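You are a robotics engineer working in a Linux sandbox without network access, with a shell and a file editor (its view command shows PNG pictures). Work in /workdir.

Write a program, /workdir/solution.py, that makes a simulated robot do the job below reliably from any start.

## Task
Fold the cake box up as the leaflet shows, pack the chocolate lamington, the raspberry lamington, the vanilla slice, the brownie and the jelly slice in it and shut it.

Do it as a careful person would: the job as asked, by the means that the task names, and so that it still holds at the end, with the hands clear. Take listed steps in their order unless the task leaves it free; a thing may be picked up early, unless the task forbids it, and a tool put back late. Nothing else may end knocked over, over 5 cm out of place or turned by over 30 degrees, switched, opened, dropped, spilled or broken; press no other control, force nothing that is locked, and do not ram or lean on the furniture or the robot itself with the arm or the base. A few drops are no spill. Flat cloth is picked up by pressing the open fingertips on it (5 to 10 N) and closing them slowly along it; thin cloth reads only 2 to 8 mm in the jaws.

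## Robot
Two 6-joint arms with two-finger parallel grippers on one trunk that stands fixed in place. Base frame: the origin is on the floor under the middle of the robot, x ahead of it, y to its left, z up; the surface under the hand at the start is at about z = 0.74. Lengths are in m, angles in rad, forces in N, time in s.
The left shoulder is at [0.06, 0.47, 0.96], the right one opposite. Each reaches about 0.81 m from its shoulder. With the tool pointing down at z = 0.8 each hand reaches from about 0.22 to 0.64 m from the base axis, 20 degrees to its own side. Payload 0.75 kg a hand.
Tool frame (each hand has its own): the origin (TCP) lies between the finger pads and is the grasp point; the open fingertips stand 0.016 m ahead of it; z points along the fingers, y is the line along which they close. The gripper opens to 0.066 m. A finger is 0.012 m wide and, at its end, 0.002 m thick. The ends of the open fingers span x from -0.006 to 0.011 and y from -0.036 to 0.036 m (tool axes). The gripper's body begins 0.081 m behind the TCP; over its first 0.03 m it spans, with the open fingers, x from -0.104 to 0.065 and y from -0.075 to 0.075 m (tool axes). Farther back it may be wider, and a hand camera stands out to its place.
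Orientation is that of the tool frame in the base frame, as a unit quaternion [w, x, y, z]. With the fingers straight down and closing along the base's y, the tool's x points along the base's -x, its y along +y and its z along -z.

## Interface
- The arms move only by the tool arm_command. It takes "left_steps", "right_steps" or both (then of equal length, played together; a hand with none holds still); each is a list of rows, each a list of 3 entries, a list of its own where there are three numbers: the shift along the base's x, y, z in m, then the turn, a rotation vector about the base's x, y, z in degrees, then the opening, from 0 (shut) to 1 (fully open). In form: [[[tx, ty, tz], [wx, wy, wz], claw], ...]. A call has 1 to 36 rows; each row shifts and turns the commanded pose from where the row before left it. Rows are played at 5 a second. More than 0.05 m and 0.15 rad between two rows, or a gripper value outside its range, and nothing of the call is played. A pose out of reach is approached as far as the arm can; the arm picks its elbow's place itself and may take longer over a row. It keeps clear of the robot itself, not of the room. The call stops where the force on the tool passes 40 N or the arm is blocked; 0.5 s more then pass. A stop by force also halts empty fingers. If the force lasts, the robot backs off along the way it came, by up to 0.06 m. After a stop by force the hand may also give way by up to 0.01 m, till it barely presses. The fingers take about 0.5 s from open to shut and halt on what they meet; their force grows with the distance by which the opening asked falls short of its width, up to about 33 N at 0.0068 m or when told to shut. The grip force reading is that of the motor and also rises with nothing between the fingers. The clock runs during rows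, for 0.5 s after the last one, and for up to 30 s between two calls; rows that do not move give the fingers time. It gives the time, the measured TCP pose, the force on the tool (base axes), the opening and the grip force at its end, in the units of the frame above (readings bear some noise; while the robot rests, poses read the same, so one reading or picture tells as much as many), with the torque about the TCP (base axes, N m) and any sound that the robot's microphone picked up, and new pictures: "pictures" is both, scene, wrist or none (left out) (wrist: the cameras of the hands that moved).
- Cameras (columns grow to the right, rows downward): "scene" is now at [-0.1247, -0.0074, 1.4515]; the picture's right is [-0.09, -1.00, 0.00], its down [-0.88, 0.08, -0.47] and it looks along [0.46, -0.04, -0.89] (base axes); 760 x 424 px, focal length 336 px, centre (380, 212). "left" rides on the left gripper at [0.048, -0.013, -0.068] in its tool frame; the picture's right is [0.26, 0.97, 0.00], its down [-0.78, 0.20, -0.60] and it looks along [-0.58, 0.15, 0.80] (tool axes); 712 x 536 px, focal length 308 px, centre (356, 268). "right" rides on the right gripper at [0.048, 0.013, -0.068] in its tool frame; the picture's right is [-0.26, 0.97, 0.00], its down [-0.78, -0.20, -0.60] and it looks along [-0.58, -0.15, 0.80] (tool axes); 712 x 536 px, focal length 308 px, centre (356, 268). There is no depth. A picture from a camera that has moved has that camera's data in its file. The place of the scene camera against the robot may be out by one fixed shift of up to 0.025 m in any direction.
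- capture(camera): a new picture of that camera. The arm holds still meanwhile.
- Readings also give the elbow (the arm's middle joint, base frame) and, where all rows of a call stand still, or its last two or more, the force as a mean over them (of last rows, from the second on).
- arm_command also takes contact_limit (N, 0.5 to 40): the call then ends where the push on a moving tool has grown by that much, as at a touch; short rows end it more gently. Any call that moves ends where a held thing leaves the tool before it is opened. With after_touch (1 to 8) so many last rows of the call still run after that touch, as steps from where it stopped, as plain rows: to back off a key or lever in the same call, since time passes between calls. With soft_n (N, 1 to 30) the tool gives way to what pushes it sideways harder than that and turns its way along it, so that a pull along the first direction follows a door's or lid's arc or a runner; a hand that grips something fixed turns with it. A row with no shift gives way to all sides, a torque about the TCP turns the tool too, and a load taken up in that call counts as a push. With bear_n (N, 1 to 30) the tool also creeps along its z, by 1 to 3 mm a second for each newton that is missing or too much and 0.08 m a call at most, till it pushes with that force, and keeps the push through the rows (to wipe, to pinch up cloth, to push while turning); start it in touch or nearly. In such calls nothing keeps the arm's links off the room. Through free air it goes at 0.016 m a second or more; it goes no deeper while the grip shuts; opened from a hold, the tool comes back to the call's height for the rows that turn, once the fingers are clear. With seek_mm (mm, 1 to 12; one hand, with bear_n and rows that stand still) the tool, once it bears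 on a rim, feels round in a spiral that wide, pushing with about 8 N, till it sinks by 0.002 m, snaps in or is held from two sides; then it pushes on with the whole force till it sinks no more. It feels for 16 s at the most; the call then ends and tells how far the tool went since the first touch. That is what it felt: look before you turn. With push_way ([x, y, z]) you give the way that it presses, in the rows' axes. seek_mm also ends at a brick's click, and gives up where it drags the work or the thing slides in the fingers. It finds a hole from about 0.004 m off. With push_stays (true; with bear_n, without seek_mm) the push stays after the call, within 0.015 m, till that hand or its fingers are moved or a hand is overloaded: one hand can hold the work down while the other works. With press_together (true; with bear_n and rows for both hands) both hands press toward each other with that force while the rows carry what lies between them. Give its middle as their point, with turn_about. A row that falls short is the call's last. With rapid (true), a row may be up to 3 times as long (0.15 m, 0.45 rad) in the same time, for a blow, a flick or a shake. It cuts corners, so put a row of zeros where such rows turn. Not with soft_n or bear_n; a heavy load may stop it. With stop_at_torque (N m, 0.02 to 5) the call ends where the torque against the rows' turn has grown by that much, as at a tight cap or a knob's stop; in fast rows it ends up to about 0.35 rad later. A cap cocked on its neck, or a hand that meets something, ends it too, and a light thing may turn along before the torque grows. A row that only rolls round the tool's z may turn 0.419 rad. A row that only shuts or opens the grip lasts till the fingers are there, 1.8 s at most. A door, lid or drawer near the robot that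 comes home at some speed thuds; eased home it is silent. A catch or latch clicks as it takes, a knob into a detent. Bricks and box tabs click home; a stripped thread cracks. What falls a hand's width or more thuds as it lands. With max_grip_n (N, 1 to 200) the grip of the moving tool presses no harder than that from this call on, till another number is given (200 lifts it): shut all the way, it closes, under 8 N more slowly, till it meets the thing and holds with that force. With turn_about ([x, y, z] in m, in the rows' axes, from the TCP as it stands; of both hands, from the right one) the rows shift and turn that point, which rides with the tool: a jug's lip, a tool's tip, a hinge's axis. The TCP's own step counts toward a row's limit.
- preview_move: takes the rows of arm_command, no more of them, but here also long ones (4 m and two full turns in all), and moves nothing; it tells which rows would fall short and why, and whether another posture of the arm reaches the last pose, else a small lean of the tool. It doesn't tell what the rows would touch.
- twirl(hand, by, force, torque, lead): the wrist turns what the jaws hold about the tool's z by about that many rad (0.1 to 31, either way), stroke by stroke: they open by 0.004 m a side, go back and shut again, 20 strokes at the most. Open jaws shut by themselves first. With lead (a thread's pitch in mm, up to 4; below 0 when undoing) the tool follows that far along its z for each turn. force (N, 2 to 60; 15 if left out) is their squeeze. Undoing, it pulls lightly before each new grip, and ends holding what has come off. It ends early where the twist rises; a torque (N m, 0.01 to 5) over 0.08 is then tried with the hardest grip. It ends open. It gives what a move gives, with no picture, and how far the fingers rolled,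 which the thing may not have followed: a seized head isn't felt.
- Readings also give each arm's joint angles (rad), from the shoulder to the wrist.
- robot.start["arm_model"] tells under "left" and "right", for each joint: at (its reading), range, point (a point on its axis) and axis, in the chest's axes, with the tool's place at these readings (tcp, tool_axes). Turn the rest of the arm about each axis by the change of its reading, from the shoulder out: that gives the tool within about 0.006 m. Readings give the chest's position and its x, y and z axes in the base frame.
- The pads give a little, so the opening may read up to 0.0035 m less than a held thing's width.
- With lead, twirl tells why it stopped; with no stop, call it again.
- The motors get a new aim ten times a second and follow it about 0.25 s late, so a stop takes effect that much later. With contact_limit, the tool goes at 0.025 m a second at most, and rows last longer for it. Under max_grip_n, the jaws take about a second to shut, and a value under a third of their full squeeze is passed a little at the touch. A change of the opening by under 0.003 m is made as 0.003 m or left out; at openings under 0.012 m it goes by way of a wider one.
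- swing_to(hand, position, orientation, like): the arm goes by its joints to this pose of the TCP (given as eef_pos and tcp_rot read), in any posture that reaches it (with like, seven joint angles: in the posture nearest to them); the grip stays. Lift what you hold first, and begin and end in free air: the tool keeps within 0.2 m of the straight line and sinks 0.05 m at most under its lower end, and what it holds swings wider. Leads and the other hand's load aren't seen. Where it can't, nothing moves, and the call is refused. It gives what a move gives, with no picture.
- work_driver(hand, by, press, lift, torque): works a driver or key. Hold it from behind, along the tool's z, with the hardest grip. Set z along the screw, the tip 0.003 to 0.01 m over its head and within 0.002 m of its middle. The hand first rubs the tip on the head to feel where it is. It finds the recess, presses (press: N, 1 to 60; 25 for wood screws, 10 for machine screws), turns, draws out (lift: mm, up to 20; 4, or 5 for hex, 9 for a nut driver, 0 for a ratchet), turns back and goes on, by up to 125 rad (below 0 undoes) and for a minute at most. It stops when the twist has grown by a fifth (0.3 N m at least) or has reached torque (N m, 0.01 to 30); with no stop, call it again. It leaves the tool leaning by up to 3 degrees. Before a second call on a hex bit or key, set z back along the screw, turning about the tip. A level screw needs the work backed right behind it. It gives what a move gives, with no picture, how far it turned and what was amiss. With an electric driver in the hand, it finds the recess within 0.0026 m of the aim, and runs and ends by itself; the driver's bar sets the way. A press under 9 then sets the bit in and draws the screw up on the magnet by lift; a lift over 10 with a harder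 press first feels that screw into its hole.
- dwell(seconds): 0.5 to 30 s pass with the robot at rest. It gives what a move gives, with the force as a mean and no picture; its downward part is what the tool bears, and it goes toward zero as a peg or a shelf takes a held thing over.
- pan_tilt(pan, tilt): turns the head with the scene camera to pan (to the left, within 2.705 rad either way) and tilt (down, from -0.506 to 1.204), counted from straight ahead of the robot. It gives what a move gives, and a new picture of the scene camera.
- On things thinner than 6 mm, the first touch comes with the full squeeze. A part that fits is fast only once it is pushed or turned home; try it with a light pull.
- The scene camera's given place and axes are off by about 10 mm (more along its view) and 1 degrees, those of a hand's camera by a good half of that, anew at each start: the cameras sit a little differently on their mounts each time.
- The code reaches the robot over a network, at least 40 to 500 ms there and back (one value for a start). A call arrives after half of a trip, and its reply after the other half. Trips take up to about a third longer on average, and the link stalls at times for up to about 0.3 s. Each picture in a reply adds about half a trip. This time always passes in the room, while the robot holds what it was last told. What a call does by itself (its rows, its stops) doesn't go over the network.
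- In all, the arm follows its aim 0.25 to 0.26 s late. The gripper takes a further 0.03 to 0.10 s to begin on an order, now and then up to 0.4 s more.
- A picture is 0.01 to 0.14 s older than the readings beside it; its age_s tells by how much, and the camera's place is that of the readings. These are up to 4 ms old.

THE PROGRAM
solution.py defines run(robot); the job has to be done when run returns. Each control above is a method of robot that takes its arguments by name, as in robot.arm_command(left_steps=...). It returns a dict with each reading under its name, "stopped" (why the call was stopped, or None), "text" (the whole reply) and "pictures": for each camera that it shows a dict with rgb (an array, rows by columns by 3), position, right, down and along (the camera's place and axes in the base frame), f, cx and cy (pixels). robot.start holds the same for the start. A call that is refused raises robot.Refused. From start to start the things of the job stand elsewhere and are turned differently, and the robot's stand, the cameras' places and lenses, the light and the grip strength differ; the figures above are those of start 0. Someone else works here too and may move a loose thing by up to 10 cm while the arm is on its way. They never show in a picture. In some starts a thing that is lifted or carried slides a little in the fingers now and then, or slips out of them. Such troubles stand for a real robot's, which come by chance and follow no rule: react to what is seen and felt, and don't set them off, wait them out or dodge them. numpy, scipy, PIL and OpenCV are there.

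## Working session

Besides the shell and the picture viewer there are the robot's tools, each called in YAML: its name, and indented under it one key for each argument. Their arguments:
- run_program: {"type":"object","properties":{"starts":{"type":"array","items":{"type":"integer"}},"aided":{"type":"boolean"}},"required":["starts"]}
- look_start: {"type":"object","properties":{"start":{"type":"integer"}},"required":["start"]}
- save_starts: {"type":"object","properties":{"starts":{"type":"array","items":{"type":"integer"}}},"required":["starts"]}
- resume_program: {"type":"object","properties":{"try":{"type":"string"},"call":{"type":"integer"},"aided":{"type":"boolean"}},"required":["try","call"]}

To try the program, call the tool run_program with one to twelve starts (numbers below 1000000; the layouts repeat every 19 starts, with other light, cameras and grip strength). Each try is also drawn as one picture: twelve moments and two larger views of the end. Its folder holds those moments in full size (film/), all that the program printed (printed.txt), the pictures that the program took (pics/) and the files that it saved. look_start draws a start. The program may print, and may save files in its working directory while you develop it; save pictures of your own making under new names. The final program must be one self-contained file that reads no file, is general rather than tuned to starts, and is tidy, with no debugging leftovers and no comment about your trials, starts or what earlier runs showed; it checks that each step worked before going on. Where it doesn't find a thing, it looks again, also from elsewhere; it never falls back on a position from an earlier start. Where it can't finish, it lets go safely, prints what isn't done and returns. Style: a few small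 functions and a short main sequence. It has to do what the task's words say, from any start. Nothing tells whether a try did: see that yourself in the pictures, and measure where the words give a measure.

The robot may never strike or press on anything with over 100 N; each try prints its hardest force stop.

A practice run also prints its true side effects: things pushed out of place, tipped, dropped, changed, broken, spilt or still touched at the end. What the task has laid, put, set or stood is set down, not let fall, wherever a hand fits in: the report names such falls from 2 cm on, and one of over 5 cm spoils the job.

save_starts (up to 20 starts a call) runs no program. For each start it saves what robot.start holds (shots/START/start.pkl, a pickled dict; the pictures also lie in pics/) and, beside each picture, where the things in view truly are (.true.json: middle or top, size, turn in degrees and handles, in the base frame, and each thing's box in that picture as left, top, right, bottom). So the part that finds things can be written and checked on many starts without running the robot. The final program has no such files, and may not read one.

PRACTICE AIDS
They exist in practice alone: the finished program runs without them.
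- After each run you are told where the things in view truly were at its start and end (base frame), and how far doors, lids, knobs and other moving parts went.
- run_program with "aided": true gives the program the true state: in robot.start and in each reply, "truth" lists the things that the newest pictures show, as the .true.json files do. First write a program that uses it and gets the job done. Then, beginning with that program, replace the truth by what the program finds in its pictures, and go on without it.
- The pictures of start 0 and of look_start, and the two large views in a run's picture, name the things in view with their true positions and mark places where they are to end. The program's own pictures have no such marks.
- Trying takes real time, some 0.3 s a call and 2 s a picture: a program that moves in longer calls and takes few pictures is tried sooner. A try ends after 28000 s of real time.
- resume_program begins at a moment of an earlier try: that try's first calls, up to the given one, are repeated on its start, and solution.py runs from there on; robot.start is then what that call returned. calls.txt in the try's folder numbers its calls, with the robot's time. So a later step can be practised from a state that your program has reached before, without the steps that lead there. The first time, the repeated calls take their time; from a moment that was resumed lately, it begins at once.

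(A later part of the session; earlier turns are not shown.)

```bash
cd /workdir; cat c3_room.py c4_fold.py
```

```text
# ---------------------------------------------------------------- making room for a step

class Room:
    """The table's near edge and a height map of what stands on it, from the scene pictures."""
    CELLS = np.mgrid[100:900:5, -500:950:5, 0:1][..., 0].transpose(1, 2, 0)

    def __init__(self, rig):
        table, card, x = False, False, self.CELLS[..., 0]
        for picture in rig.views:
            uv = picture.project(rig.camera(picture), self.CELLS)[0]
            red, warm, light = (sample(picture.colour[..., i], uv) for i in range(3))
            table = table | (light > -.55) & (red < .07)
            card = card | (light > -.7) & (red >= .07) & (red < .5) & (warm > .01) & (x < 680)
        self.edge = min(320, np.percentile(x[opened(table, 7).argmax(0), 0][60:240], 30))
        free = opened(~opened(~(table | card), 2), 5)
        parts = cv2.connectedComponents(free.astype(np.uint8), connectivity=4)[1]
        free = parts == np.bincount(parts[parts > 0]).argmax()
        board = (abs(carry(inv(rig.places['board']), self.CELLS)[..., :2]) - (75, 135)).max(2)
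        tall = opened(~free & (x > 320) & (board > 35), 7)
        depth = np.cumsum(tall, 0) * tall - cv2.distanceTransform((~tall).astype(np.uint8), cv2.DIST_L2, 5)
        self.height = np.maximum(8.5 * depth, 40 - 2 * np.maximum(board, 0))

    def clearance(self, points):
        """About how far these points are from the things on the table."""
        return (points[..., 2] - sample(self.height, (points[..., 1::-1] - self.CELLS[0, 0, 1::-1]) / 5)) / 2

    def margin(self, poses):
        """By how much a hand at these poses clears those things, and keeps over the table where it works low."""
        low = [T[0, 3] - self.edge for T in poses if T[2, 3] < 50]
        return min([(self.clearance(hand_balls(poses)) - HAND[:, 3]).min() + 8, *low])


MASS_CENTRE = (0, 77, 0)


def approach(rig, goal, height=None):
    """Brings the open left hand to a pose near the box, and makes sure that the box is still there."""
    before = rig.box()
    rig.travel('left', goal, 66, height)
    rig.disturbed(6, 1.5)
    rig.look('scene')
    rig.look('left')
    if norm(gap(before, rig.box()) * [1, 1, 1, 0, 0, 3]) > 25:
        raise Astray


def inspect(rig):
    """Looks at the whole box from above."""
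    rig.travel('left', shift(*carry(rig.box(), (-30, 0, rig.ceiling + 60))) @ turn(Y, 15) @ DOWN)
    rig.look('left')


def take(rig, grip, jaws=30.):
    """Comes down on an upright wall, at a pose given against the box, and grips it."""
    approach(rig, shift(z=60) @ rig.box() @ grip)
    goal = rig.box() @ grip
    rig.settle('left', shift(z=34) @ goal, jaws, 1.5)
    rig.move('left', (goal, jaws))
    rig.grip('left', 0)


def drag(rig, goal):
    """Slides the flat blank to a place on the table under two fingertips, which go abreast so that both bear on it."""
    way = (heading(gap(rig.box(), goal)) + 90) % 180 - 90
    grasp = turn(Z, np.clip(way, -60, 60) - heading(rig.box()[:3, 0])) @ shift(z=3) @ DOWN
    approach(rig, shift(z=60) @ rig.box() @ grasp)
    rig.settle('left', shift(z=6) @ rig.box() @ grasp, 66, 2)
    here, d = rig.box() @ grasp, gap(rig.box(), goal)[:2]
    push = rig.press('left', here, 66, 19) * -Z
    before, extra = rig.tool('left'), np.zeros(2)
    say(rig.st('left'), end='')
    for shares in (np.linspace(.1, 1, 10), [1], [1]):
        rig.move('left', *[(shift(*u * d + extra) @ here, 66, push) for u in shares])
        moved = gap(before, rig.tool('left'))[:2]
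        extra += np.clip(d - moved, -25, 25)
        say(rig.st('left'), end='')
    rig.disturbed(8, 3, shift(*moved))
    rig.move('left', (rig.tool('left'), 66, push / 2), (rig.tool('left'), 66), (shift(z=70) @ rig.tool('left'), 66))


def path_to(rig, goal):
    return [nudge(rig.box(), u * gap(rig.box(), goal)) for u in np.linspace(0, 1, 5)]


def side_grips(rig, goal):
    """The ways in which the left hand can take the box to this pose by an upright side, with their margins."""
    sides = [PANELS[side][1][0] for side in ('right side', 'left side') if rig.angle(side) > 60]
    grips = [shift(x, 0, 32) @ turn(X, lean) @ turn(Z, yaw) @ DOWN for x in sides for yaw in (90, -90) for lean in (0, -20)]
    ways = [[T @ grip for T in path_to(rig, goal)] for grip in grips]
    return [(rig.margin('left', way[::2], 0) - way[0][2, 2] * 30 - 30, way) for way in ways]


def shove(rig, goal):
    """Takes the box by a side and sets it down at this pose."""
    way = max(side_grips(rig, goal), key=lambda grip: min(15, grip[0]))[1]
    take(rig, inv(rig.box()) @ way[0])
    before = rig.tool('left')
    rig.move('left', *[(shift(z=3) @ T, 0) for T in way], (way[-1], 0), mm=15)
    say('shove', rig.st('left'), end='')
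    rig.disturbed(5, 2, rig.tool('left') @ inv(before))
    rig.grip('left', 30)
    rig.move('left', (shift(z=50) @ rig.tool('left'), 30), (shift(z=90) @ rig.tool('left'), 66), mm=20)


def is_flat(rig):
    return max(rig.angle('right side'), rig.angle('left side')) < 60


def best_place(rig, tasks, cost):
    """The cheapest place for the box at which each task (hand, {style: poses}) can be done in one of its styles."""
    room, here, outline, flat = Room(rig), rig.box(), rig.outline(), is_flat(rig)
    yaws = [heading(here[:3, 0])] if flat else range(-24, 33, 8)
    places = [shift(x, y) @ turn(Z, yaw) for x in range(280, 481, 15) for y in range(0, 441, 15 if flat else 30) for yaw in yaws]
    best, chosen = -np.inf, None
    for place in [here] + sorted(places, key=cost):
        if 10 - cost(place) <= best:
            break
        M, floor = place @ inv(here), max(best + cost(place), (best + cost(place)) / 10)
        least = min(10, room.clearance(carry(M, outline)).min() + 5, carry(place, MASS_CENTRE)[0] - room.edge - 75)
        if least < 0 and place is not here:
            continue
        styles = []
        for hand, ways in tasks:
            if least > floor:
                margins = {style: min(least, room.margin(M @ way)) for style, way in ways.items()}
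                margins = {style: min(m, rig.margin(hand, M @ ways[style], floor)) for style, m in margins.items() if m > floor}
                styles.append(max(margins, key=margins.get, default=None))
                least = margins.get(styles[-1], -np.inf)
        if least > floor and place is not here:
            passing = [room.clearance(carry(T @ inv(here), outline)).min() for T in path_to(rig, place)]
            way = min(min(passing) - min(0, passing[0]) + 10, 10 if flat else max(m for m, _ in side_grips(rig, place)) + 5)
            least = min(least, way) if way >= 0 else -np.inf
        if least > floor:
            best, chosen = min(least, 10 * least) - cost(place), (place, styles, least)
    return chosen


def near(x, y, yaw=0.):
    """A cost for places of the box that favours one at which the left arm has a good posture."""
    return lambda place: norm([place[0, 3] - x, (place[1, 3] - y) / 2, 2 * (heading(place[:3, 0]) - yaw)]) / 8


def arrange(rig, cost, *tasks):
    """Moves the box, if need be, to where the tasks can be done. Gives the style for each."""
    here = rig.box()

    def effort(place):
        d = gap(here, place)
        return cost(place) + (5 + norm(d * [1, 1, 0, 0, 0, 2]) / 80 if d.any() else 0)

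    place, styles, least = best_place(rig, [(hand, {k: np.array(v) for k, v in ways.items()}) for hand, ways in tasks], effort)
    say('arrange', here[:2, 3], '->', place[:2, 3], f'{heading(place[:3, 0]):.0f}', styles, f'{least:.0f}')
    for _ in range(3):
        if norm(gap(rig.box(), place)[:2]) < 14 and (is_flat(rig) or abs(gap(rig.box(), place)[5]) < 5):
            break
        (drag if is_flat(rig) else shove)(rig, place)
        rig.look('scene')
        rig.look('left')
        say('arranged', gap(place, rig.box()))
    return styles


# ---------------------------------------------------------------- folding with one hand

class Jaws:
    """Poses of a hand that closes across a crease, in that crease's frame (x out along the flat panel, z up)."""

    def __init__(self, rig, frame, hand='left', camera_side=(-1, 1, 0), skew=0.):
        self.rig, self.frame, self.hand = rig, frame, hand
        self.flip, self.skew = np.sign(self.F[:3, 1] @ camera_side), skew

    @property
    def F(self):
        return self.frame()

    def at(self, x, z, lean=0., jaws=66., finger=0, y=0.):
        """Waypoint with the outer (1) or inner (-1) fingertip, or their middle (0), at x, y, z; the hand leans outward."""
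        T = self.F @ shift(x, y, z) @ turn(Y, lean) @ shift(-finger * jaws / 2, 0, 4.5 * abs(sin(self.skew)))
        return T @ turn(X, self.skew) @ turn(Z, -90 * self.flip) @ DOWN, jaws

    def tip(self, finger):
        return carry(inv(self.F) @ self.rig.tool(self.hand), finger * self.flip * self.rig.width(self.hand) / 2 * Y)

    def lean(self):
        z = (inv(self.F) @ self.rig.tool(self.hand))[:3, 2]
        return np.degrees(np.arctan2(-z[0], -z[2]))

    def torque(self):
        return self.F[:3, 1] @ self.rig.now[self.hand + '_wrist_torque']

    def swept(self, x, z, lean, about, degrees):
        """The hand's poses, from where it is, as it shifts and leans about a point."""
        F, here = self.F, self.rig.tool(self.hand)
        about = self.tip(0) if about is None else np.asarray(about, float)
        return [F @ shift(x * u, 0, z * u) @ turn(Y, lean * u, about) @ inv(F) @ here
                for u in np.linspace(0, 1, int(abs(lean) / degrees - .01) + 2)]

    def step(self, x=0., z=0., lean=0., about=None, degrees=6., **options):
        """Shifts and leans the hand's aim, so that a push that it exerts is kept."""
        rig, hand = self.rig, self.hand
        way = [rig.arms[hand].forward(q)[0] for q in rig.solve(hand, self.swept(x, z, lean, about, degrees))]
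        aim = nudge(rig.aim[hand], -rig.trim[hand])
        return rig.play({hand: [(nudge(aim, gap(way[0], T)), rig.jaws[hand]) for T in way[1:]]}, degrees=8, **options)

    def go(self, x=0., z=0., lean=0., about=None, degrees=6., **options):
        """Shifts and leans the hand from where it is."""
        jaws = self.rig.jaws[self.hand]
        return self.rig.move(self.hand, *[(T, jaws) for T in self.swept(x, z, lean, about, degrees)[1:]], degrees=8, **options)

    def leave(self, mm=70.):
        """Draws the hand back along its fingers."""
        return self.go(mm * sin(self.lean()), mm * cos(self.lean()), mm=15)


def inward(rig, hand):
    """Which way along a crease the middle of the box lies."""
    return np.sign(carry(inv(hand.F), rig.box()[:3, 3])[1])


def pinch_ear(rig, ear):
    """Raises a flat ear a little: one fingertip holds the side down, the other lifts the ear's end by friction."""
    hand = Jaws(rig, lambda: rig.hinge(ear))
    y = 4 * inward(rig, hand)
    approach(rig, hand.at(64, 50, 5.5, finger=1, y=y)[0])
    rig.settle('left', *hand.at(62, 9, 5.5, finger=1, y=y))
    rig.look('left')
    rig.settle('left', *hand.at(60.5, 3.5, 5.5, finger=1, y=y))
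    rig.press('left', *hand.at(60.5, 0, 5.5, finger=1, y=y), 26)
    least = hand.torque()
    say('pinch', rig.st('left', hand.F, hand.flip), f'L{hand.lean():.1f} T{least:.2f}', end='')
    for n in range(12):
        hand.step(lean=-(1.5 if n == 0 else .5))
        least = min(least, hand.torque())
        if hand.torque() > least + .45:
            break
    say(' n', n, rig.st('left', hand.F, hand.flip), f'L{hand.lean():.1f} T{hand.torque():.2f}')
    rig.grip('left', 0, 8)
    say(rig.st('left', hand.F, hand.flip), end='')
    hand.step(lean=-34, about=hand.tip(-1), degrees=6)
    say(rig.st('left', hand.F, hand.flip), end='')
    rig.grip('left', 66)
    hand.go(z=50, lean=30)
    rig.judge(*[{ear: angle} for angle in (12, 0, 24)])


def raise_side(rig, side, ear, skew, tilt=54):
    """Takes the raised ear edge to edge and bends the side up by it."""
    hand = Jaws(rig, lambda: rig.hinge(side), skew=skew)
    e = rig.angle(ear)
    y = (93 + 38 * cos(e)) * np.sign((inv(hand.F) @ rig.hinge(ear))[1, 3])
    approach(rig, hand.at(27, 45, y=y)[0], 50)
    rig.settle('left', *hand.at(27, 21, y=y))
    for z in max(5.5, 38 * sin(e) - 2.5) - np.array([0, 1.5, 3]):
        rig.settle('left', *hand.at(27, z, y=y), .7)
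        say('edge', rig.st('left', hand.F), end='')
        rig.grip('left', 0, 25)
        say(rig.st('left', hand.F), end='')
        if rig.width('left') > 40:
            break
        rig.move('left', hand.at(27, z + 12, jaws=0, y=y), hand.at(27, z + 12, y=y))
    else:
        return rig.judge(*[{ear: angle} for angle in (0, 7, 14)])
    hand.go(z=4, lean=-tilt, about=(0, 0, 0))
    say(rig.st('left', hand.F), end='')
    rig.wait(5)
    hand.go(z=3, lean=.5 * tilt, about=(0, 0, 0))
    say(rig.st('left', hand.F), end='')
    held = rig.width('left') > 40
    rig.grip('left', 58)
    hand.leave(50)
    rig.expect(side, 26, 1)
    rig.judge(*[{}] if held else [{side: angle, ear: e} for angle in (26, 12, 0, 40)])


def forked(hand, length, depth, angle, lean=None, jaws=0., out=0., back=0.):
    """Waypoint at which a panel at this angle has its edge so deep on the outer finger, and the jaws shut on it."""
    lean = min(12, 87 - angle) if lean is None else lean
    up, across, normal = (np.array([sin(a), cos(a)]) for a in (lean, lean + 90, -angle))
    edge = length * np.array([cos(angle), sin(angle)]) - 1.5 * normal
    tip = edge + (back - depth) * up + (out - .095 * depth) * across
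    width = (3 + (edge - tip) @ normal) / sin(angle + lean)
    return hand.at(*tip, lean, jaws or width, 1)[0], jaws


def fork(rig, hand, length, depth, start, end, hold):
    """Draws a panel whose edge lies on the outer finger into the jaws, bends it over and lets it come back."""
    rig.move('left', *[forked(hand, length, depth, a) for a in np.linspace(start, end, 18)], degrees=6, max_grip_n=200)
    say(rig.st('left', hand.F, hand.flip), end='')
    rig.wait(hold)
    rest = set_after(end - 4, hold)
    rig.move('left', *[forked(hand, length, depth, a, 87 - a) for a in np.linspace(end, rest, 10)[1:]], degrees=7)
    say(rig.st('left', hand.F, hand.flip), end='')
    return rest


def fold_side(rig, side, skew, end=144, hold=30):
    """Catches the edge of a side that stands a little off the table, and folds it."""
    hand = Jaws(rig, lambda: rig.hinge(side), skew=skew)
    approach(rig, forked(hand, 53, 0, rig.angle(side), 12, 66, 8, 28)[0], 50)
    start = rig.angle(side)
    depth = min(30, (53 * sin(start) - .5) / cos(12))
    jaws = min(66, depth / np.tan(np.radians(start + 12)) + 26)
    rig.settle('left', *forked(hand, 53, depth, start, 12, jaws, 6, depth + 8))
    rig.settle('left', *forked(hand, 53, depth, start, 12, jaws, 5, 2), tries=1)
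    rig.settle('left', *forked(hand, 53, depth, start, 12, jaws), tries=1)
    say(f'fold d{depth:.0f}', rig.st('left', hand.F, hand.flip), end='')
    rig.move('left', forked(hand, 53, depth, start, 12, jaws - 20), forked(hand, 53, depth, start), mm=3)
    say(rig.st('left', hand.F, hand.flip), end='')
    fork(rig, hand, 53, depth, start, end, hold)
    rig.grip('left', 36)
    hand.leave(depth + 30)
    rig.judge(*[{side: angle} for angle in (82, 66, 48, start)])


def put_up_side(rig, side):
    """Takes a side on toward upright from wherever it stands. A skewed hand keeps the wrist from straightening."""
    hands = {skew: Jaws(rig, lambda: rig.hinge(side), skew=skew) for skew in (0, 10, -10, 18, -18)}
    ears = [name for name in CREASES if PANELS[name][0] == side]
    ears = [max(ears, key=rig.angle)] if max(map(rig.angle, ears)) > 7 else ears

    def raising(ear, hand):
        across, y = Jaws(rig, lambda: rig.hinge(ear)), 130 * np.sign((inv(hand.F) @ rig.hinge(ear))[1, 3])
        way = [across.at(28, 0, 6), across.at(20, 18, -32)] + [hand.at(27 * cos(a), 5 + 27 * sin(a), -a, y=y) for a in (0, 25, 36, 45, 54)]
        return [waypoint[0] for waypoint in way]

    tasks = [{skew: [forked(hand, 53, 24, a)[0] for a in (26, 75, 100, 112, 124, 134, 144)] for skew, hand in hands.items()}]
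    if rig.angle(side) < 17:
        tasks.append({(ear, skew): raising(ear, hand) for skew, hand in hands.items() for ear in ears})
    cost = near(345 if 'right' in side else 420, 320, heading(rig.box()[:3, 0]))
    skew, *start = arrange(rig, cost, *[('left', task) for task in tasks])
    for ear, slant in start:
        for _ in range(2):
            if rig.angle(ear) < 7:
                pinch_ear(rig, ear)
        if rig.angle(ear) >= 6:
            raise_side(rig, side, ear, slant)
    if rig.angle(side) >= 17:
        fold_side(rig, side, skew)
```

```bash
cd /workdir; cat c5_front.py c6_lid.py c9_main.py
```

```text
# ---------------------------------------------------------------- the front and the back

def fold_ear(rig, ear, end=138, hold=20):
    """Works the jaws like a compass: one fingertip pins the box down, the other sweeps the ear in."""
    sx, sy = np.sign(PANELS[ear][1])

    def at(angle, flip, push=0., off=0., up=0.):
        """The sweeping tip stands at this angle from the ear's flat place."""
        r, z = np.interp(angle, (0, 130, 150), (28, 31, 31)), np.interp(angle, (30, 80, 130), (8, 12, 27))
        pin, tip = (carry(rig.box(), (sx * (91.5 + off - v), sy * (93 + u), z + up))
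                    for u, v, z in ((12, 63, 3), (r * cos(angle), r * sin(angle), z)))
        y = flip * (tip - pin) / norm(tip - pin)
        x = np.cross(Z, y) / norm(y[:2])
        lean = turn(Y, -flip * sx * sy * np.interp(angle, (90, 130), (24, 8)))
        return pose(np.c_[x, y, np.cross(x, y)], (pin + tip) / 2 + Z) @ lean, min(66, norm(tip - pin)), -push * Z

    angles = np.linspace(-4, end, 14)
    flip, = arrange(rig, near(385, 350 - 20 * sy), ('left', {flip: [at(a, flip)[0] for a in angles[::4]] for flip in (1, -1)}))
    approach(rig, at(-4, flip, 0, 22, 80)[0])
    rig.settle('left', *at(-4, flip, 0, 22, 55)[:2], tolerance=2)
    rig.settle('left', *at(-4, flip, 0, 10, 10)[:2], tries=1)
    rig.move('left', at(-4, flip, 0, 0, 6), at(-4, flip), mm=4)
    newtons = rig.press('left', *at(-4, flip)[:2], 22)
    say('ear', rig.st('left'), end='')
    for i in range(0, 14, 5):
        rig.move('left', *[at(a, flip, newtons) for a in angles[i:i + 5]])
        say(rig.st('left'), end='')
    rig.wait(hold)
    rig.move('left', *[at(a, flip, newtons / 2) for a in np.linspace(end, 48, 7)], at(48, flip, up=75))
    rig.judge(*[{ear: angle} for angle in (83, 70, 55, 38, 20, 0)])


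def put_in_ear(rig, ear):
    """Folds a front ear, after folding its side again if that has sagged."""
    side = PANELS[ear][0]
    if rig.angle(side) < 73 and rig.angle(ear) < 25:
        put_up_side(rig, side)
    fold_ear(rig, ear)


def tip_over(rig, wall, end=87, hold=25, newtons=25):
    """Bends a flat wall up: holds the box by the top corner of a side and tips it over onto that wall."""
    sy = np.sign(PANELS[wall][1][1])
    corner = carry(inv(rig.hinge(wall)) @ rig.frames()['left side'], (-135.5, 85 * sy, 0))
    grasp = shift(*corner) @ turn(Y, -33) @ turn(Z, 180) @ DOWN

    def at(angle, push=0.):
        F = rig.hinge(wall)
        return F @ turn(Y, angle) @ grasp, 0, push * (.25 * sin(3 * min(angle, 60)) * F[:3, 0] - Z)

    arrange(rig, near(400 - 10 * sy, 350 - 20 * sy), ('left', {0: [at(a)[0] for a in np.linspace(0, end, 5)]}))
    take(rig, inv(rig.box()) @ at(0)[0])
    say('tip', rig.st('left'), end='')
    rig.move('left', at(7), at(14))
    say(rig.st('left'), end='')
    push = rig.press('left', at(14)[0], 0, newtons)
    say(f'push {push:.0f}', rig.st('left'), end='')
    way = [at(a, push * np.interp(a, (35, 70), (1, .5))) for a in np.linspace(14, end, 13)]
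    for i in range(0, 12, 3):
        rig.move('left', *way[i:i + 4], degrees=6)
        say(rig.st('left'), end='')
    rig.wait(hold)
    rig.move('left', *[at(a, 4 * a / end) for a in np.linspace(end, 0, 13)[1:]], degrees=8)
    say(rig.st('left'), end='')
    rig.grip('left', 30)
    rig.move('left', (rig.tool('left') @ shift(z=-60), 30), (rig.tool('left') @ shift(z=-80), 66))
    rig.judge(*[{wall: angle} for angle in ((50, 35, 18, 0) if sy < 0 else (26, 13, 0, 40))])


ROLL = ('front wall', 'wall top', 'inner wall')
LOCKED = {'front wall': 90, 'wall top': 79, 'inner wall': 101, 'right side': 89, 'left side': 90, 'right front ear': 90, 'left front ear': 90}


def crease_top(rig, low=44, end=-37, hold=20):
    """Takes the front wall's rim between the fingertips, with the inner wall deep in the jaws, and bends the wall top over."""
    hand = Jaws(rig, lambda: rig.hinge('front wall'), camera_side=(-1, 0, 0))

    def at(wall, lean, back=-2., push=0., jaws=0.):
        x, z = 53 * cos(wall) + back * sin(lean), 1.5 + 53 * sin(wall) + back * cos(lean)
        return *hand.at(x, z, lean, jaws), -push * Z

    start = rig.angle('front wall')
    arrange(rig, near(385, 370), ('left', {0: [at(start, 90 - start)[0], at(low, end)[0], hand.at(-72, 66, 8, finger=-1)[0]]}))
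    approach(rig, at(start, 90 - start, 85)[0])
    start = rig.angle('front wall')
    rig.settle('left', *at(start, 90 - start, 66, jaws=30)[:2])
    rig.settle('left', *at(start, 90 - start, jaws=30)[:2])
    rig.grip('left', 0, 14)
    say('top', rig.st('left'), end='')
    for way in np.linspace((start, 90 - start, -2, 2), (low, end, 4, 5), 15).reshape(3, 5, 4):
        rig.move('left', *[at(*a) for a in way], degrees=7)
        say(rig.st('left'), end='')
    rig.wait(hold)
    rig.move('left', *[at(*a) for a in np.linspace((low, end, 4), (start, -10, 4), 7)[1:]], degrees=7)
    say(rig.st('left'), end='')
    rig.grip('left', 40)
    hand.leave(80)
    rig.judge(*[dict(zip(ROLL, (start + 2, angle, 1))) for angle in (37, 20, 0, 52)])


def roll_over(rig, hand, slide=33):
    """Rolls the inner wall over the ears and down, with the other finger behind the front wall.

    The inner finger's back takes the wall's edge along. It overshoots, so that the box slides and the front wall stands up.
    """
    def rolling(slope):
        along, lean = np.interp(slope, (45, 90), (39, 45)), 14 * cos(slope)
        x, z = -7 - along * cos(slope) - 1.5 * sin(slope), 54.5 - along * sin(slope) + 1.5 * cos(slope)
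        jaws = min(66, (1.5 + 12 * cos(slope) ** 2 - x) / cos(lean))
        return *hand.at(x - slide, z, lean, jaws, -1), 8 * (-Z * np.clip(1.6 - slope / 45, 0, 1) + (.3 - slope / 110) * ahead)

    def edge():
        return carry(inv(hand.F) @ rig.frames()['inner wall'], (0, -205.5, -1.5))[::2]

    approach(rig, hand.at(*edge() + (25, 24), -22, finger=-1)[0])
    ahead, first, level = rig.box()[:3, 1], np.r_[edge() + (13, -6), -22], np.array([-39 - slide, 66, 8])
    rig.settle('left', *hand.at(*first + [4, 0, 0], finger=-1))
    say('lock', rig.st('left'), end='')
    for u in np.linspace(0, 1, 7)[1:]:
        rig.move('left', (*hand.at(*first + np.array([u, min(1, 1.15 * u), u]) * (level - first), finger=-1), 2 * ahead - 3 * Z), mm=6)
    say(rig.st('left'), end='')
    for slope in (6, -12, 12, -6, 15, 30, 45, 60, 75, 90):
        rig.move('left', rolling(slope), mm=5)
        say(rig.st('left'), end='')


def click_home(rig, hand):
    """Works the tabs along the floor by easing and shutting the jaws, and rocks them till they click into their slots."""
    rig.clicked = False
    rig.grip('left', 0)
    for lean in (-10, 4, -14) * 4:
        for n in range(10):
            say(rig.st('left'), end='')
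            if rig.clicked or rig.width('left') < 11.5 and (n or lean == -10):
                break
            rig.grip('left', rig.width('left') + 6)
            rig.grip('left', 0)
        if rig.clicked:
            return
        hand.step(z=np.clip(8 - rig.force('left')[2], -3, 3) * -rig.give('left'), lean=lean - hand.lean(), degrees=3)
        say('rock', rig.st('left'), end='')


def lock_front(rig):
    hand, rest = Jaws(rig, lambda: rig.hinge('front wall'), camera_side=(-1, 0, 0)), [rig.angle(name) for name in ROLL]
    if sum(rest) > 150:
        raise Failed('the front wall has sprung out of its slots')
    arrange(rig, near(385, 370), ('left', {0: [hand.at(*at, finger=-1)[0] for at in ((50, 100, -22), (-72, 66, 8), (-42, 10, 0))]}))
    roll_over(rig, hand)
    click_home(rig, hand)
    rig.move('left', hand.at(*hand.tip(0)[::2], 0, 0))
    rig.grip('left', 66)
    hand.leave(75)
    rig.disturbed(15, 3, shift(*rig.box()[:3, 1] * 12))
    if not rig.clicked:
        rig.judge(*[dict(zip(ROLL, angles)) for angles in ((55, 52, 57), (90, 79, 100), (70, 60, 80), (55, 45, 30), rest)])
    if rig.clicked or rig.angle('front wall') > 83 and rig.angle('inner wall') > 90:
        rig.firm = tuple(LOCKED)
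        for name, angle in LOCKED.items():
            rig.expect(name, angle, .7)
        rig.judge({})


def square(rig, side):
    """Pinches a side that has sagged outward upright again."""
    x = 93 * np.sign(PANELS[side][1][0])
    take(rig, max((shift(x, 0, 34) @ turn(Z, yaw) @ DOWN for yaw in (90, -90)), key=lambda T: rig.margin('left', [rig.box() @ T])), 44)
    rig.move('left', (rig.tool('left'), 30), (shift(z=60) @ rig.tool('left'), 30))
    rig.judge({side: 84})


# ---------------------------------------------------------------- the lid

def lifted(rig, degrees):
    """The motion that swings the lid up from the table about the back wall's foot."""
    F = rig.hinge('back wall')
    return turn(F[:3, 1], -degrees, F[:3, 3])


def rolled(hand, length, angle, push=0., slack=0., pin=35):
    """Waypoint at which the inner fingertip pins the lid down and the outer finger holds a flap at this angle."""
    lean = np.interp(angle, (70, 120, 140, 160), (-8, -34, -34, -26))
    edge = np.array([pin + length * cos(angle) + 1.5 * sin(angle), length * sin(angle) - 1.5 * cos(angle) - 1.5])
    on_edge = edge @ [cos(lean) - .095 * sin(lean), -sin(lean) - .095 * cos(lean)]
    on_back = (1.5 + pin * sin(angle) + 1.5 * cos(angle)) / sin(angle + lean)
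    return *hand.at(-pin, 1.5, lean, slack + (on_edge if angle + lean < 85 else on_back), -1), -push * Z


def fold_flap(rig, flap, end=160, hold=12, newtons=25):
    """Folds a wing or the flap of the raised lid.

    With the outer finger under its edge, the inner fingertip takes the lid down to the table, where it is folded.
    """
    flat = rig.box() @ shift(z=1.5) @ flat_hinge(flap)
    hand, start = Jaws(rig, lambda: flat), rig.angle('back wall') + rig.angle('lid')
    wing = 'wing' in flap
    length = 42 if wing else 44

    def hovering(slope, up=0., out=0.):
        tip = carry(lifted(rig, slope) @ flat, (length - 75 + out + .35 * slope * wing, 0, 1.5 + up))
        x, y, z = carry(inv(flat), tip)
        return hand.at(x, z, 35 - slope * (not wing), 66, -1, y)

    def poses(style):
        hand.flip, hand.skew = style
        way = [hovering(start, 60, 30), hovering(start), hovering(landing), hand.at(21, 0, 20)]
        way += [forked(hand, length, 28, a) for a in range(45, 126, 20)] + [rolled(hand, length, a) for a in (70, 120, 160) * wing]
        return [waypoint[0] for waypoint in way]

    landing = np.degrees(38 / (PANELS[flap][1][1] - 96.5 - 31 * (not wing)))
    styles = {(flip, skew): poses((flip, skew)) for skew in (0, 20, -20) for flip in (1, -1)}
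    (hand.flip, hand.skew), = arrange(rig, near(415, 320, -8) if 'left' in flap else near(385, 325, 4), ('left', styles))
    flat = rig.box() @ shift(z=1.5) @ flat_hinge(flap)
    approach(rig, hovering(start, 60, 30)[0])
    start = rig.angle('back wall') + rig.angle('lid')
    flat = rig.box() @ shift(z=1.5) @ flat_hinge(flap)
    rig.settle('left', *hovering(start, 12, 26))
    rig.settle('left', *hovering(start, 5, 2), tries=1)
    say('curl', rig.st('left'), end='')
    rig.move('left', *[hovering(slope) for slope in np.linspace(start, landing, 6)], degrees=6)
    say(rig.st('left'), end='')
    for lean, jaws in ((35, 56), (30, 46), (22, 38), (12, 32)):
        rig.move('left', (*hand.at(length - 21, -1, lean, jaws, 1), -4 * Z), mm=4)
        say(rig.st('left'), end='')
    rest = fork(rig, hand, length, 28, 45, 126 if wing else 113, 0)
    grasp = rig.tool('left')
    if wing:
        x, _, z = hand.tip(0)
        flat = flat @ shift(x - z * np.tan(np.radians(hand.lean())))
        rig.move('left', rolled(hand, length, rest, slack=5), mm=5)
        say(rig.st('left'), end='')
        push = rig.press('left', *rolled(hand, length, rest, slack=5)[:2], newtons)
        say(rig.st('left'), end='')
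        way = [rolled(hand, length, a, push) for a in np.linspace(rest, end, 13)]
        ironing = [(*hand.at(-24, z, lean, jaws, 1), -push * Z) for z, lean, jaws in ((6, -14, 22), (3, 2, 36))]
        rig.move('left', *way)
        say(push, rig.st('left'), end='')
        rig.move('left', *ironing)
        say(rig.st('left'), end='')
        rig.wait(hold)
        rig.move('left', ironing[0], *way[:4:-2], rolled(hand, length, 85, slack=5), degrees=7)
        say(rig.st('left'), end='')
        grasp = hand.at(-3, 16, -10)[0]
        rig.move('left', (grasp, 24), (grasp, 0), max_grip_n=15)
    rig.move('left', *[(lifted(rig, slope) @ grasp, 0) for slope in np.linspace(0, start, 6)], degrees=7)
    say(rig.st('left'), end='')
    rig.grip('left', 40)
    rig.move('left', (rig.tool('left') @ shift(z=-70), 40), mm=15)
    rig.judge(*[{flap: angle} for angle in ((96, 80, 64, 45, 22, 0) if wing else (57, 72, 40, 20, 0))])


# ---------------------------------------------------------------- the job

def locate(rig):
    """Finds the box and the cakes with the hands out of the way, turning the head if they don't show."""
    rig.park('right')
    rig.park('left')
    for pan in (None, .2, -.2, 0.):
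        if pan is not None:
            rig.now.update(rig.robot.pan_tilt(pan=pan, tilt=1.05))
        picture = rig.capture('scene')
        rig.search(picture)
        rig.note(picture)
        if rig.agreement(picture) > .75 and find_board(rig, picture):
            rig.views = rig.views[:1] + [picture]
            return inspect(rig)
    raise Failed('the box or the board is not to be seen')


def ensure(rig, what, done, action, *arguments, tries=4):
    """Repeats an action till its result is seen."""
    astray = False
    for left in range(tries, -1, -1):
        try:
            if astray:
                locate(rig)
            astray = False
            if done():
                return
            if left:
                say('\nSTEP', action.__name__, arguments, rig.spy.n)
                action(rig, *arguments)
        except Astray:
            say('ASTRAY')
            astray = True
    raise Failed(what)


def bend(rig, crease, least, action, *arguments):
    ensure(rig, f'the {crease} is not folded', lambda: rig.angle(crease) >= least, action, *arguments)


def fold_sides(rig):
    for side in ('right side', 'left side'):
        bend(rig, side, 77, put_up_side, side)


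def fold_front(rig):
    for ear in ('right front ear', 'left front ear'):
        bend(rig, ear, 70, put_in_ear, ear)
    bend(rig, 'front wall', 40, tip_over, 'front wall', 87, 25)
    for side in ('right side', 'left side'):
        if rig.angle(side) < 79:
            bend(rig, side, 76, square, side)
    bend(rig, 'wall top', 25, crease_top)
    ensure(rig, 'the front wall is not locked', lambda: rig.firm, lock_front)


def fold_back(rig):
    for ear in ('right back ear', 'left back ear'):
        bend(rig, ear, 72, fold_ear, ear)
    bend(rig, 'back wall', 18, tip_over, 'back wall', 84, 0)
    for flap, least in (('right lid wing', 84), ('lid flap', 44), ('left lid wing', 84)):
        bend(rig, flap, least, fold_flap, flap)


def begin(rig):
    rig.x[BOX][:2] = 420, 250
    rig.views = [rig.capture('scene')]
    ensure(rig, 'the box is not to be seen', lambda: 'left' in rig.mount, locate)


def make_ready(rig):
    survey(rig)
    rig.lean = arrange(rig, stretch(rig), *shutting(rig))[1]


def fill(rig):
    ensure(rig, 'the cakes are not to be seen', lambda: rig.lean, make_ready)
    for name in SLOTS:
        ensure(rig, f'the {name} is not packed', lambda: packed(rig, name), pack, name, tries=6)


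def close(rig):
    ensure(rig, 'the lid is not shut', lambda: opening(rig) < 3, shut, rig.lean)
    rig.park('right')
    rig.park('left')


def let_go(rig, hand):
    """Sets down a cake that the hand may hold, opens it and takes it out of the way."""
    try:
        if rig.jaws[hand] == 0 and rig.width(hand) > 25:
            rig.move(hand, (shift(z=15 - rig.tool(hand)[2, 3]) @ rig.tool(hand), 0), mm=5, contact_limit=12)
        rig.grip(hand, 66)
        rig.park(hand)
    except (Failed, rig.robot.Refused):
        print(f'The {hand} hand could not be taken away.')


def run(robot):
    rig = Rig(robot)
    try:
        for step in (begin, fold_sides, fold_front, fold_back, fill, close):
            step(rig)
    except (Failed, robot.Refused) as reason:
        print(f'Not done: {reason}, so the cakes are not all in a shut box.')
        for hand in OFFSET:
            let_go(rig, hand)
```

```bash
cd /workdir; cat c7_cake.py c8_shut.py
```

```text
# ---------------------------------------------------------------- the cakes

def brown(red, warm, light):
    return (abs(red - .54) < .26) & (warm > -.12) & (light < .15) & (red - 2 * warm - .3 * light > .18)


def rosy(red, warm, light):
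    return (red > .4) & (warm < -.03) & (light > -.5) | (red > .9)


def yellow(red, warm, light):
    return (red > .05) & (warm > -.015) & (light > .15) & (light - 2 * red - warm > -.25)


def white(red, warm, light):
    return (abs(red - .2) < .13) & (abs(warm + .135) < .115) & (light > .1)


# thing: size, depth of its coloured part, test for its colour (against the table's), and its usual colour
LOOKS = {
    'chocolate lamington': ((44, 44, 28), 25, brown, (.41, .04, -.2)),
    'raspberry lamington': ((44, 44, 28), 25, rosy, (.58, -.26, .3)),
    'vanilla slice': ((36, 54, 27), 2, yellow, (.19, .06, .55)),
    'brownie': ((36, 54, 24), 24, brown, (.42, .04, -.62)),
    'jelly slice': ((36, 54, 26), 4, rosy, (1.1, -.2, -.1)),
    'board': ((150, 270, 10), 5, white, (.17, -.09, .45)),
}


def block(name):
    """The corners of a thing's coloured part."""
    size, depth = LOOKS[name][:2]
    return np.array([(x * size[0], y * size[1], size[2] - z) for x in (-.5, .5) for y in (-.5, .5) for z in (0, depth)])


def sightings(picture, camera, name, guess, radius):
    """The patches that could be a cake or the board, standing within radius of the guess and as high: mismatch, outline, place."""
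    (test, usual), corners, found = LOOKS[name][2:], block(name), []
    for outline, free, colour in picture.patches(test):
        x, y, _ = picture.on_plane(camera, outline, guess[2, 3] + corners[:, 2].mean()).mean(0)
        place, off = pose(guess[:3, :3], (x, y, guess[2, 3])), norm([x, y] - guess[:2, 3])
        share = cv2.contourArea(outline) / cv2.contourArea(picture.hull(camera, carry(place, corners)))
        if off < radius and .35 < share < 1.5:
            found.append((norm((colour / max(1, colour[0] / 1.1) - usual) * [.5, 1, 1]) + .5 * abs(share - .85) + .1 * off / radius, free, place))
    return sorted(found, key=lambda sighting: sighting[0])


def find(picture, camera, name, guess, radius):
    """The pose of the best of those sightings, or None."""
    for _, free, place in sightings(picture, camera, name, guess, radius):
        return picture.fit_block(camera, free, block(name), place)


SLOTS = {'chocolate lamington': (-33, -38), 'raspberry lamington': (33, -38),
         'vanilla slice': (0, 28), 'brownie': (50, 28), 'jelly slice': (-50, 28)}
# The outline of the fingers and the cameras across the jaws: x and z from the fingertips.
PROFILE = np.linspace([(-110, 0, -98), (-55, 0, -98), (-31, 0, -75), (5, 0, 0), (21, 0, -75), (32, 0, -82), (60, 0, -82)],
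                      [(-55, 0, -98), (-31, 0, -75), (-5, 0, 0), (21, 0, -75), (32, 0, -82), (60, 0, -82), (60, 0, -105)], 20).reshape(-1, 3)


def slot(rig, name):
    return rig.box() @ shift(*SLOTS[name], 3)


def cake_grip(spin, lean):
    """The hand's pose against a cake: closing across its width (spin 90 or 270) or its length."""
    return shift(z=12) @ turn(Z, spin) @ turn(Y, -lean) @ DOWN


def span(name, spin):
    return LOOKS[name][0][spin % 180 == 0]


def off_others(rig, name, points):
    """How far these points are from the other cakes."""
    return min((abs(carry(inv(rig.places[other]), points)) - np.multiply(LOOKS[other][0], (.5, .5, 1))).max(1).min()
               for other in SLOTS if other != name)


def grip_margin(rig, hand, name, T, jaws):
    """By how much a hand can reach this pose from above, and keeps off the box's walls and the other cakes there."""
    P = carry(inv(rig.box()) @ T, PROFILE)
    walls = np.maximum(abs(abs(P[:, :2]).max(1) - 92) - 6, P[:, 2] - 55).min()
    fingers = [(x * (5 + .3 * h), y * (jaws / 2 + 2.4 + .2 * h), -h) for x in (-1, 0, 1) for y in (-1, 1) for h in (0, 8, 16)]
    least = min(walls + 3, off_others(rig, name, carry(T, fingers)) - 2)
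    return min(least, rig.margin(hand, [T, shift(z=65) @ T], 0)) if least > 0 else least


def best_carry(rig, name, source, target):
    """How best to take a cake from one place to another: merit (below 0 if it can't be), hand, grip, turn of the cake."""
    options = []
    for hand in OFFSET:
        for lean in (0, 12, 24, 30, 35, -12):
            pick, put = ({spin: grip_margin(rig, hand, name, T @ cake_grip(spin, lean), span(name, spin) + room)
                          for spin in range(0, 360, 90)} for T, room in ((source, 22), (target, 2)))
            for a in pick:
                for b in put:
                    if span(name, a) == span(name, b):
                        ease = 1 - abs(lean) / 150 - .4 * (span(name, a) > 50) - .02 * (a != b)
                        options.append((min(pick[a], put[b], 5) * ease, hand, (a, lean), b - a))
    return max(options)


def surface(rig, place):
    """This pose, set on what lies under it: the box's floor, the board or the table."""
    on_box, on_board = (abs(carry(inv(T), place[:3, 3])[:2]) for T in (rig.box(), rig.places['board']))
    return shift(z=(3 if (on_box < 92).all() else 10 if (on_board < (75, 135)).all() else 0) - place[2, 3]) @ place


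def spot(rig, picture, name, radius):
    """Looks for a cake within radius of where it was. Tells whether it is there."""
    for _ in range(2):
        place = find(picture, rig.camera(picture), name, rig.places[name], radius)
        if place is None:
            return False
        old, step = rig.places[name], 90 if 'lamington' in name else 180
        place = surface(rig, place @ turn(Z, -step * round(gap(old, place)[5] / step)))
        rig.places[name] = place
        if place[2, 3] == old[2, 3]:
            break
    return True


def shows(rig, picture, name):
    """Whether a cake's colour shows where its top is taken to be."""
    (width, length, height), _, test, _ = LOOKS[name]
    top = [(x * width, y * length, height) for x, y in product(np.linspace(-.4, .4, 9), repeat=2)]
    uv = picture.project(rig.camera(picture), carry(rig.places[name], top))[0]
    return test(*[sample(cv2.blur(plane, (5, 5)), uv) for plane in cv2.split(picture.colour)]).mean() > .5


def pick(rig, hand, name, grip):
    """Takes a cake gently. Tells whether it is in the jaws."""
    width = span(name, grip[0])
    jaws = min(66, width + 16)
    rig.travel(hand, shift(z=65) @ rig.places[name] @ cake_grip(*grip), height=75 if rig.tool(hand)[1, 3] < rig.box()[1, 3] + 80 else None)
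    for height in (65, 32):
        before = rig.places[name]
        rig.settle(hand, shift(z=height) @ before @ cake_grip(*grip), 66, 2 if height > 40 else 1)
        if not spot(rig, rig.capture(hand), name, 40) or norm(gap(before, rig.places[name])) > (25 if height > 40 else 8):
            return False
        say('spot', gap(before, rig.places[name])[[0, 1, 5]], end='')
    goal = rig.places[name] @ cake_grip(*grip)
    rig.settle(hand, shift(z=24) @ goal, jaws)
    rig.settle(hand, goal, jaws, 2.5, 1)
    rig.grip(hand, 0, 3)
    say(rig.st(hand), end='')
    if abs(rig.width(hand) + 4 - width) < 6:
        return True
    release(rig, hand, jaws)
    return False


def release(rig, hand, jaws):
    rig.grip(hand, jaws)
    rig.move(hand, (shift(z=65) @ rig.tool(hand), jaws))


def put(rig, hand, name, target):
    """Carries the cake in the jaws to a place, given against the box, and sets it down. Tells whether it got there."""
    width, grip = rig.width(hand), inv(rig.places[name]) @ rig.tool(hand)
    rig.move(hand, (shift(z=45) @ rig.tool(hand), 0))
    for height in (70, 60, 10, 0):
        if rig.width(hand) < width - 8:
            rig.grip(hand, 66)
            return False
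        goal = shift(z=height) @ rig.box() @ target @ grip
        if height > 68:
            rig.travel(hand, goal, 0, 78)
            try:
                rig.look('scene')
                rig.look(hand)
            except Astray:
                target = inv(rig.box()) @ rig.places[name]
                rig.travel(hand, shift(z=height) @ rig.places[name] @ grip, 0, 78)
        else:
            rig.settle(hand, goal, 0, 1.2, 2 if height else 1)
        say(rig.st(hand), end='')
    rig.places[name] = rig.box() @ target
    release(rig, hand, width + 9)
    rig.grip(hand, 66)
    picture = rig.capture(hand)
    return shows(rig, picture, name) or spot(rig, picture, name, 30)


def find_board(rig, picture):
    """Looks for the board in a scene picture. Tells whether its place is known."""
    board = find(picture, rig.camera(picture), 'board', rig.places.get('board', shift(450, -100)), 330)
    if board is not None:
        rig.places['board'] = board
    return 'board' in rig.places


def packed(rig, name):
    return name in rig.places and norm(gap(slot(rig, name), rig.places[name])[:2]) < 14


def tell_apart(rig, picture, names):
    """Looks for these cakes about the board and the box, each in a patch of its own. Gives the names of those that don't show."""
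    guess, known = rig.places['board'] @ shift(z=10), [rig.places[name] for name in SLOTS if name not in names]
    between = np.linspace(guess[:2, 3], rig.box()[:2, 3])
    options = [[s for s in sightings(picture, rig.camera(picture), name, guess, 700)
                if norm(between - s[2][:2, 3], axis=1).min() < 220][:3] + [(.6, None, None)] for name in names]

    def mismatch(choice):
        places = known + [place for *_, place in choice if place is not None]
        clashes = sum(norm(gap(a, b)[:2]) < 25 for a, b in combinations(places, 2))
        return 10 * clashes + sum(sighting[0] ** 2 for sighting in choice)

    places = {name: sighting[2] for name, sighting in zip(names, min(product(*options), key=mismatch)) if sighting[2] is not None}
    rig.places.update(places)
    return [name for name in names if name not in places or not spot(rig, picture, name, 20)]


def over(rig, place):
    """A hand, and a pose for it from which its camera has this place in view."""
    hand = min(OFFSET, key=lambda hand: norm(place[:3, 3] - rig.arms[hand].shoulder))
    way = heading(place[:3, 3] - rig.arms[hand].shoulder)
    return hand, rig.arms[hand].drawn_in(shift(*place[:2, 3], 200) @ turn(Z, way) @ shift(-90) @ DOWN)


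def survey(rig):
    """Finds the board and the cakes that are not packed: from the head, else from above the board or the box."""
    rig.park('left')
    rig.park('right')
    picture = rig.look('scene')
    find_board(rig, picture)
    rig.views = rig.views[:1] + [picture]
    missing = tell_apart(rig, picture, [name for name in SLOTS if not packed(rig, name)])
    for place in (rig.places['board'], rig.box()):
        if missing:
            hand, view = over(rig, place)
            rig.travel(hand, view)
            missing = tell_apart(rig, rig.capture(hand), missing)
            rig.park(hand)
    if missing:
        raise Failed(f'the {missing[0]} is not to be seen')


def halfway(rig, name):
    """A free place on the board from which the other hand can take a cake on."""
    places = [rig.places['board'] @ shift(x, y, 10) for x in range(-44, 45, 22) for y in range(-102, 103, 17)]
    free = [T for T in places if off_others(rig, name, T[None, :3, 3]) > 36]
    free.sort(key=lambda T: norm((T[:3, 3] - rig.arms['left'].shoulder)[:2]))
    return max(free[:8:2], key=lambda T: min(best_carry(rig, name, *leg)[0] for leg in ((rig.places[name], T), (T, slot(rig, name)))))


def pack(rig, name):
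    """Takes a cake to its place in the box with the hand that reaches both; else to a place in between."""
    target = slot(rig, name)
    merit, hand, grip, spin = best_carry(rig, name, rig.places[name], target)
    if merit <= 0:
        target = halfway(rig, name)
        merit, hand, grip, spin = best_carry(rig, name, rig.places[name], target)
    say('pack', name, hand, grip, spin, f'{merit:.1f}', target[:3, 3], end=' ')
    rig.park('left' if hand == 'right' else 'right')
    if hand not in rig.mount:
        rig.travel(hand, rig.box() @ shift(0, -170, 110) @ turn(Z, 75) @ turn(Y, -10) @ DOWN, height=110)
        rig.look(hand)
    if not (pick(rig, hand, name, grip) and put(rig, hand, name, inv(rig.box()) @ target @ turn(Z, spin))):
        rig.places[name] = rig.places['board'] @ shift(z=10)
        survey(rig)


# ---------------------------------------------------------------- shutting the lid

LID = ('back wall', 'lid', 'lid flap')


def abreast(rig, point, lean):
    """Pose of the right hand in front of the box, with the upper corners of both fingertips side by side at this point."""
    return rig.box() @ shift(*point) @ turn(Z, 90) @ turn(Y, -lean) @ DOWN @ shift(4.8)


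def on_lid(rig, panel, y, off, *angles):
    """A point on the outside of the lid or its flap, with the back wall, the lid and the flap at these angles."""
    frames = rig.bent(dict(zip(LID, angles)))
    return carry(inv(rig.box()) @ frames[panel], (0, y, -1.5 - off))


def astride(rig, wall, lid, y, off=0.):
    """Waypoint with one left fingertip on the lid's back and, once that is low enough, the other behind the back wall."""
    tip = on_lid(rig, 'lid', y, off, wall, lid)
    reach = np.array([0, 98, 40]) - tip
    lean, jaws = min(38, -heading(reach[1:]) % 360), min(66, norm(reach))
    return rig.box() @ shift(*tip) @ turn(X, -lean) @ shift(y=jaws / 2 + 1) @ DOWN, jaws


def sweep(rig):
    """The left fingertip's way, for astride. It slides toward the hinge as it pushes, so that its friction holds the box down.

    A lid that has sprung open again is pushed next to its crease, which would otherwise give way before the back wall.
    """
    wall, lid = rig.angle('back wall'), rig.angle('lid')
    if lid > 25:
        return [(wall, lid, 200, 45), (wall, lid, 167, 15), (wall, lid, 165, 0), (90, min(lid + 6, 60), 165, 0), (90, 64, 207, 0)]
    return [(wall, lid, 375, 30), (wall, lid, 340, 22), (wall, lid, 324, 0), (max(wall, 55), lid + 2, 314, 0),
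            (86, max(lid + 4, 10), 290, 0), (90, max(lid + 8, 25), 250, 0), (90, 46, 212, 0), (90, 64, 207, 0)]


def lower_lid(rig, lean):
    """Swings the lid most of the way down with the left hand, while the right keeps the box from sliding."""
    rig.park('left')
    rig.travel('right', abreast(rig, (0, -150, 100), lean), height=100)
    rig.disturbed(6, 1.5)
    rig.look('scene')
    rig.look('right')
    rig.settle('right', abreast(rig, (0, -110, 42), lean), 66, 2)
    rig.move('right', (abreast(rig, (0, -99, 42), lean), 66))
    say('stop', lean, rig.st('right'), end='')
    above, *way = sweep(rig)
    rig.travel('left', *astride(rig, *above))
    rig.settle('left', *astride(rig, *way[0]), 2)
    for a, b in zip(way, way[1:]):
        if b == way[-1]:
            rig.move('right', (abreast(rig, (0, -140, 70), lean), 66))
        rig.move('left', *[astride(rig, *state) for state in np.linspace(a, b, 5)], mm=12)
        say(rig.st('left'), end='')


def follow(rig, **goals):
    """Moves the hands to a waypoint each, and makes up half of what they fall short on the next move."""
    rig.play({hand: rig.as_read(hand, [goal]) for hand, goal in goals.items()}, mm=5)
    for hand, goal in goals.items():
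        error = gap(rig.tool(hand), goal[0])[:3]
        rig.trim[hand][:3] += .5 * error
        say(hand[0], *error.round().astype(int), end=' ')
    say(rig.st(max(goals))[1:], end=' ')


def poise_lid(rig, lean, lid=66):
    """Holds the lid at this angle, as seen from the front. Gives by how much it lags behind the left fingertip."""
    rig.move('right', (abreast(rig, (0, -150, 115), lean), 66), mm=20)
    lag = 0.
    for _ in range(3):
        for _ in range(3):
            follow(rig, left=(*astride(rig, 90, lid + lag, 207), -4 * Z))
        rig.expect('back wall', 89.5, 1)
        rig.expect('lid', lid, 5)
        rig.expect('lid flap', rig.angle('lid flap'), 8)
        rig.disturbed(4, 1)
        rig.look('scene')
        rig.look('right')
        error = 90 + lid - rig.angle('back wall') - rig.angle('lid')
        lag = np.clip(lag + error, -10, 10)
        say(f'lag {lag:.1f}', end=' ')
        if abs(error) < 2:
            break
    return lag


def tuck_flap(rig, lean, lag):
    """The right fingertips bend the flap in and lead it down inside the front wall, while the left hand lowers the lid.

    Tells whether it is seen to be inside.
    """
    rest, ahead = rig.angle('lid flap'), rig.box()[:3, 1]
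    for lid, flap, along, off in ((66, rest, 27, 25), (66, rest, 27, 8), (66, rest + 4, 27, 0), (66, 84, 27, 0), (67, 97, 27, 0),
                                  (68, 104, 27, 0), (71, 105, 27, 0), (74, 105, 26, 0), (77, 103, 24, 0), (80, 100, 21, 0),
                                  (82, 97, 17, 0), (82, 92, 17, 10)):
        push = ahead * 2.2 * max(0, flap - rest) / along * (not off)
        follow(rig, left=(*astride(rig, 90, lid + lag, 207), -push - 4 * Z),
               right=(abreast(rig, on_lid(rig, 'lid flap', 333 + along, off, 90, lid, flap), lean), 66, push))
    rig.move('right', (abreast(rig, (0, -115, 80), lean), 66), (abreast(rig, (0, -150, 115), lean), 66))
    follow(rig, left=(*astride(rig, 90, 82 + lag, 207), -4 * Z))
    rig.expect('back wall', 89, 1)
    rig.judge(*[{'lid': 83, 'lid flap': flap} for flap in (92, 56, 40)], hand='right')
    return rig.angle('lid flap') > 76


def swing_shut(rig, lean):
    """Lowers the lid, tucks its flap in, and holds it down till its crease has eased."""
    lower_lid(rig, lean)
    ahead = rig.box()[:3, 1]
    for _ in range(4):
        lag = poise_lid(rig, lean)
        if tuck_flap(rig, lean, lag):
            for lid in (87, 90, 90):
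                follow(rig, left=(*astride(rig, 90, lid + lag, 207), -5 * Z - 2 * ahead))
            rig.wait(30)
            break
    rig.move('left', *[(nudge(rig.tool('left'), np.r_[back * ahead + up * Z, 0, 0, 0]), 66) for back, up in ((20, 40), (110, 110))])
    say(rig.st('left'), end='')


def press_lid(rig, lean):
    """Presses a lid whose flap is in down till it is level, and keeps it there till its crease has eased."""
    rig.park('left')
    rig.travel('right', abreast(rig, (0, -62, 110), lean))
    rig.settle('right', abreast(rig, (0, -62, 100), lean), 66, 2)
    for z in (66, 58, 55, 55):
        follow(rig, right=(abreast(rig, (0, -62, z + 9.6 * sin(lean)), lean), 66))
    rig.wait(30)
    rig.move('right', *[(abreast(rig, point, lean), 66) for point in ((0, -62, 80), (0, -150, 115))])
    say(rig.st('right'), end='')


def opening(rig):
    return 180 - rig.angle('back wall') - rig.angle('lid')


def shut(rig, lean):
    outcomes = [dict(zip(LID, angles)) for angles in ((89, 89, 90), (89, 81, 88), (88, 68, 62), (70, 55, 60), (53, 53, 60), (40, 30, 60))]
    if opening(rig) > 14:
        swing_shut(rig, lean)
        rig.judge(*outcomes, hand='right')
    if opening(rig) <= 14:
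        press_lid(rig, lean)
        rig.judge(*outcomes, hand='right')


def shutting(rig):
    """What the two hands have to reach to shut the lid."""
    left = [astride(rig, *angles)[0] for angles in sweep(rig)[2::2] + [(90, 88, 207)]]
    return ('left', {0: left}), ('right', {lean: [abreast(rig, (0, y, 85), lean) for y in (-150, -55)] for lean in (45, 55)})


def stretch(rig):
    """A cost for places of the box: how far the hands must stretch to take each cake straight to its slot."""
    def cost(place):
        far = [min(max(norm((p - arm.shoulder)[:2]) for p in (rig.places[name][:3, 3], carry(place, (*xy, 0))))
                   for arm in rig.arms.values()) for name, xy in SLOTS.items()]
        return np.clip(np.subtract(far, 640) / 15, 0, 5).sum() + max(0, 335 - place[0, 3]) / 3
    return cost
```

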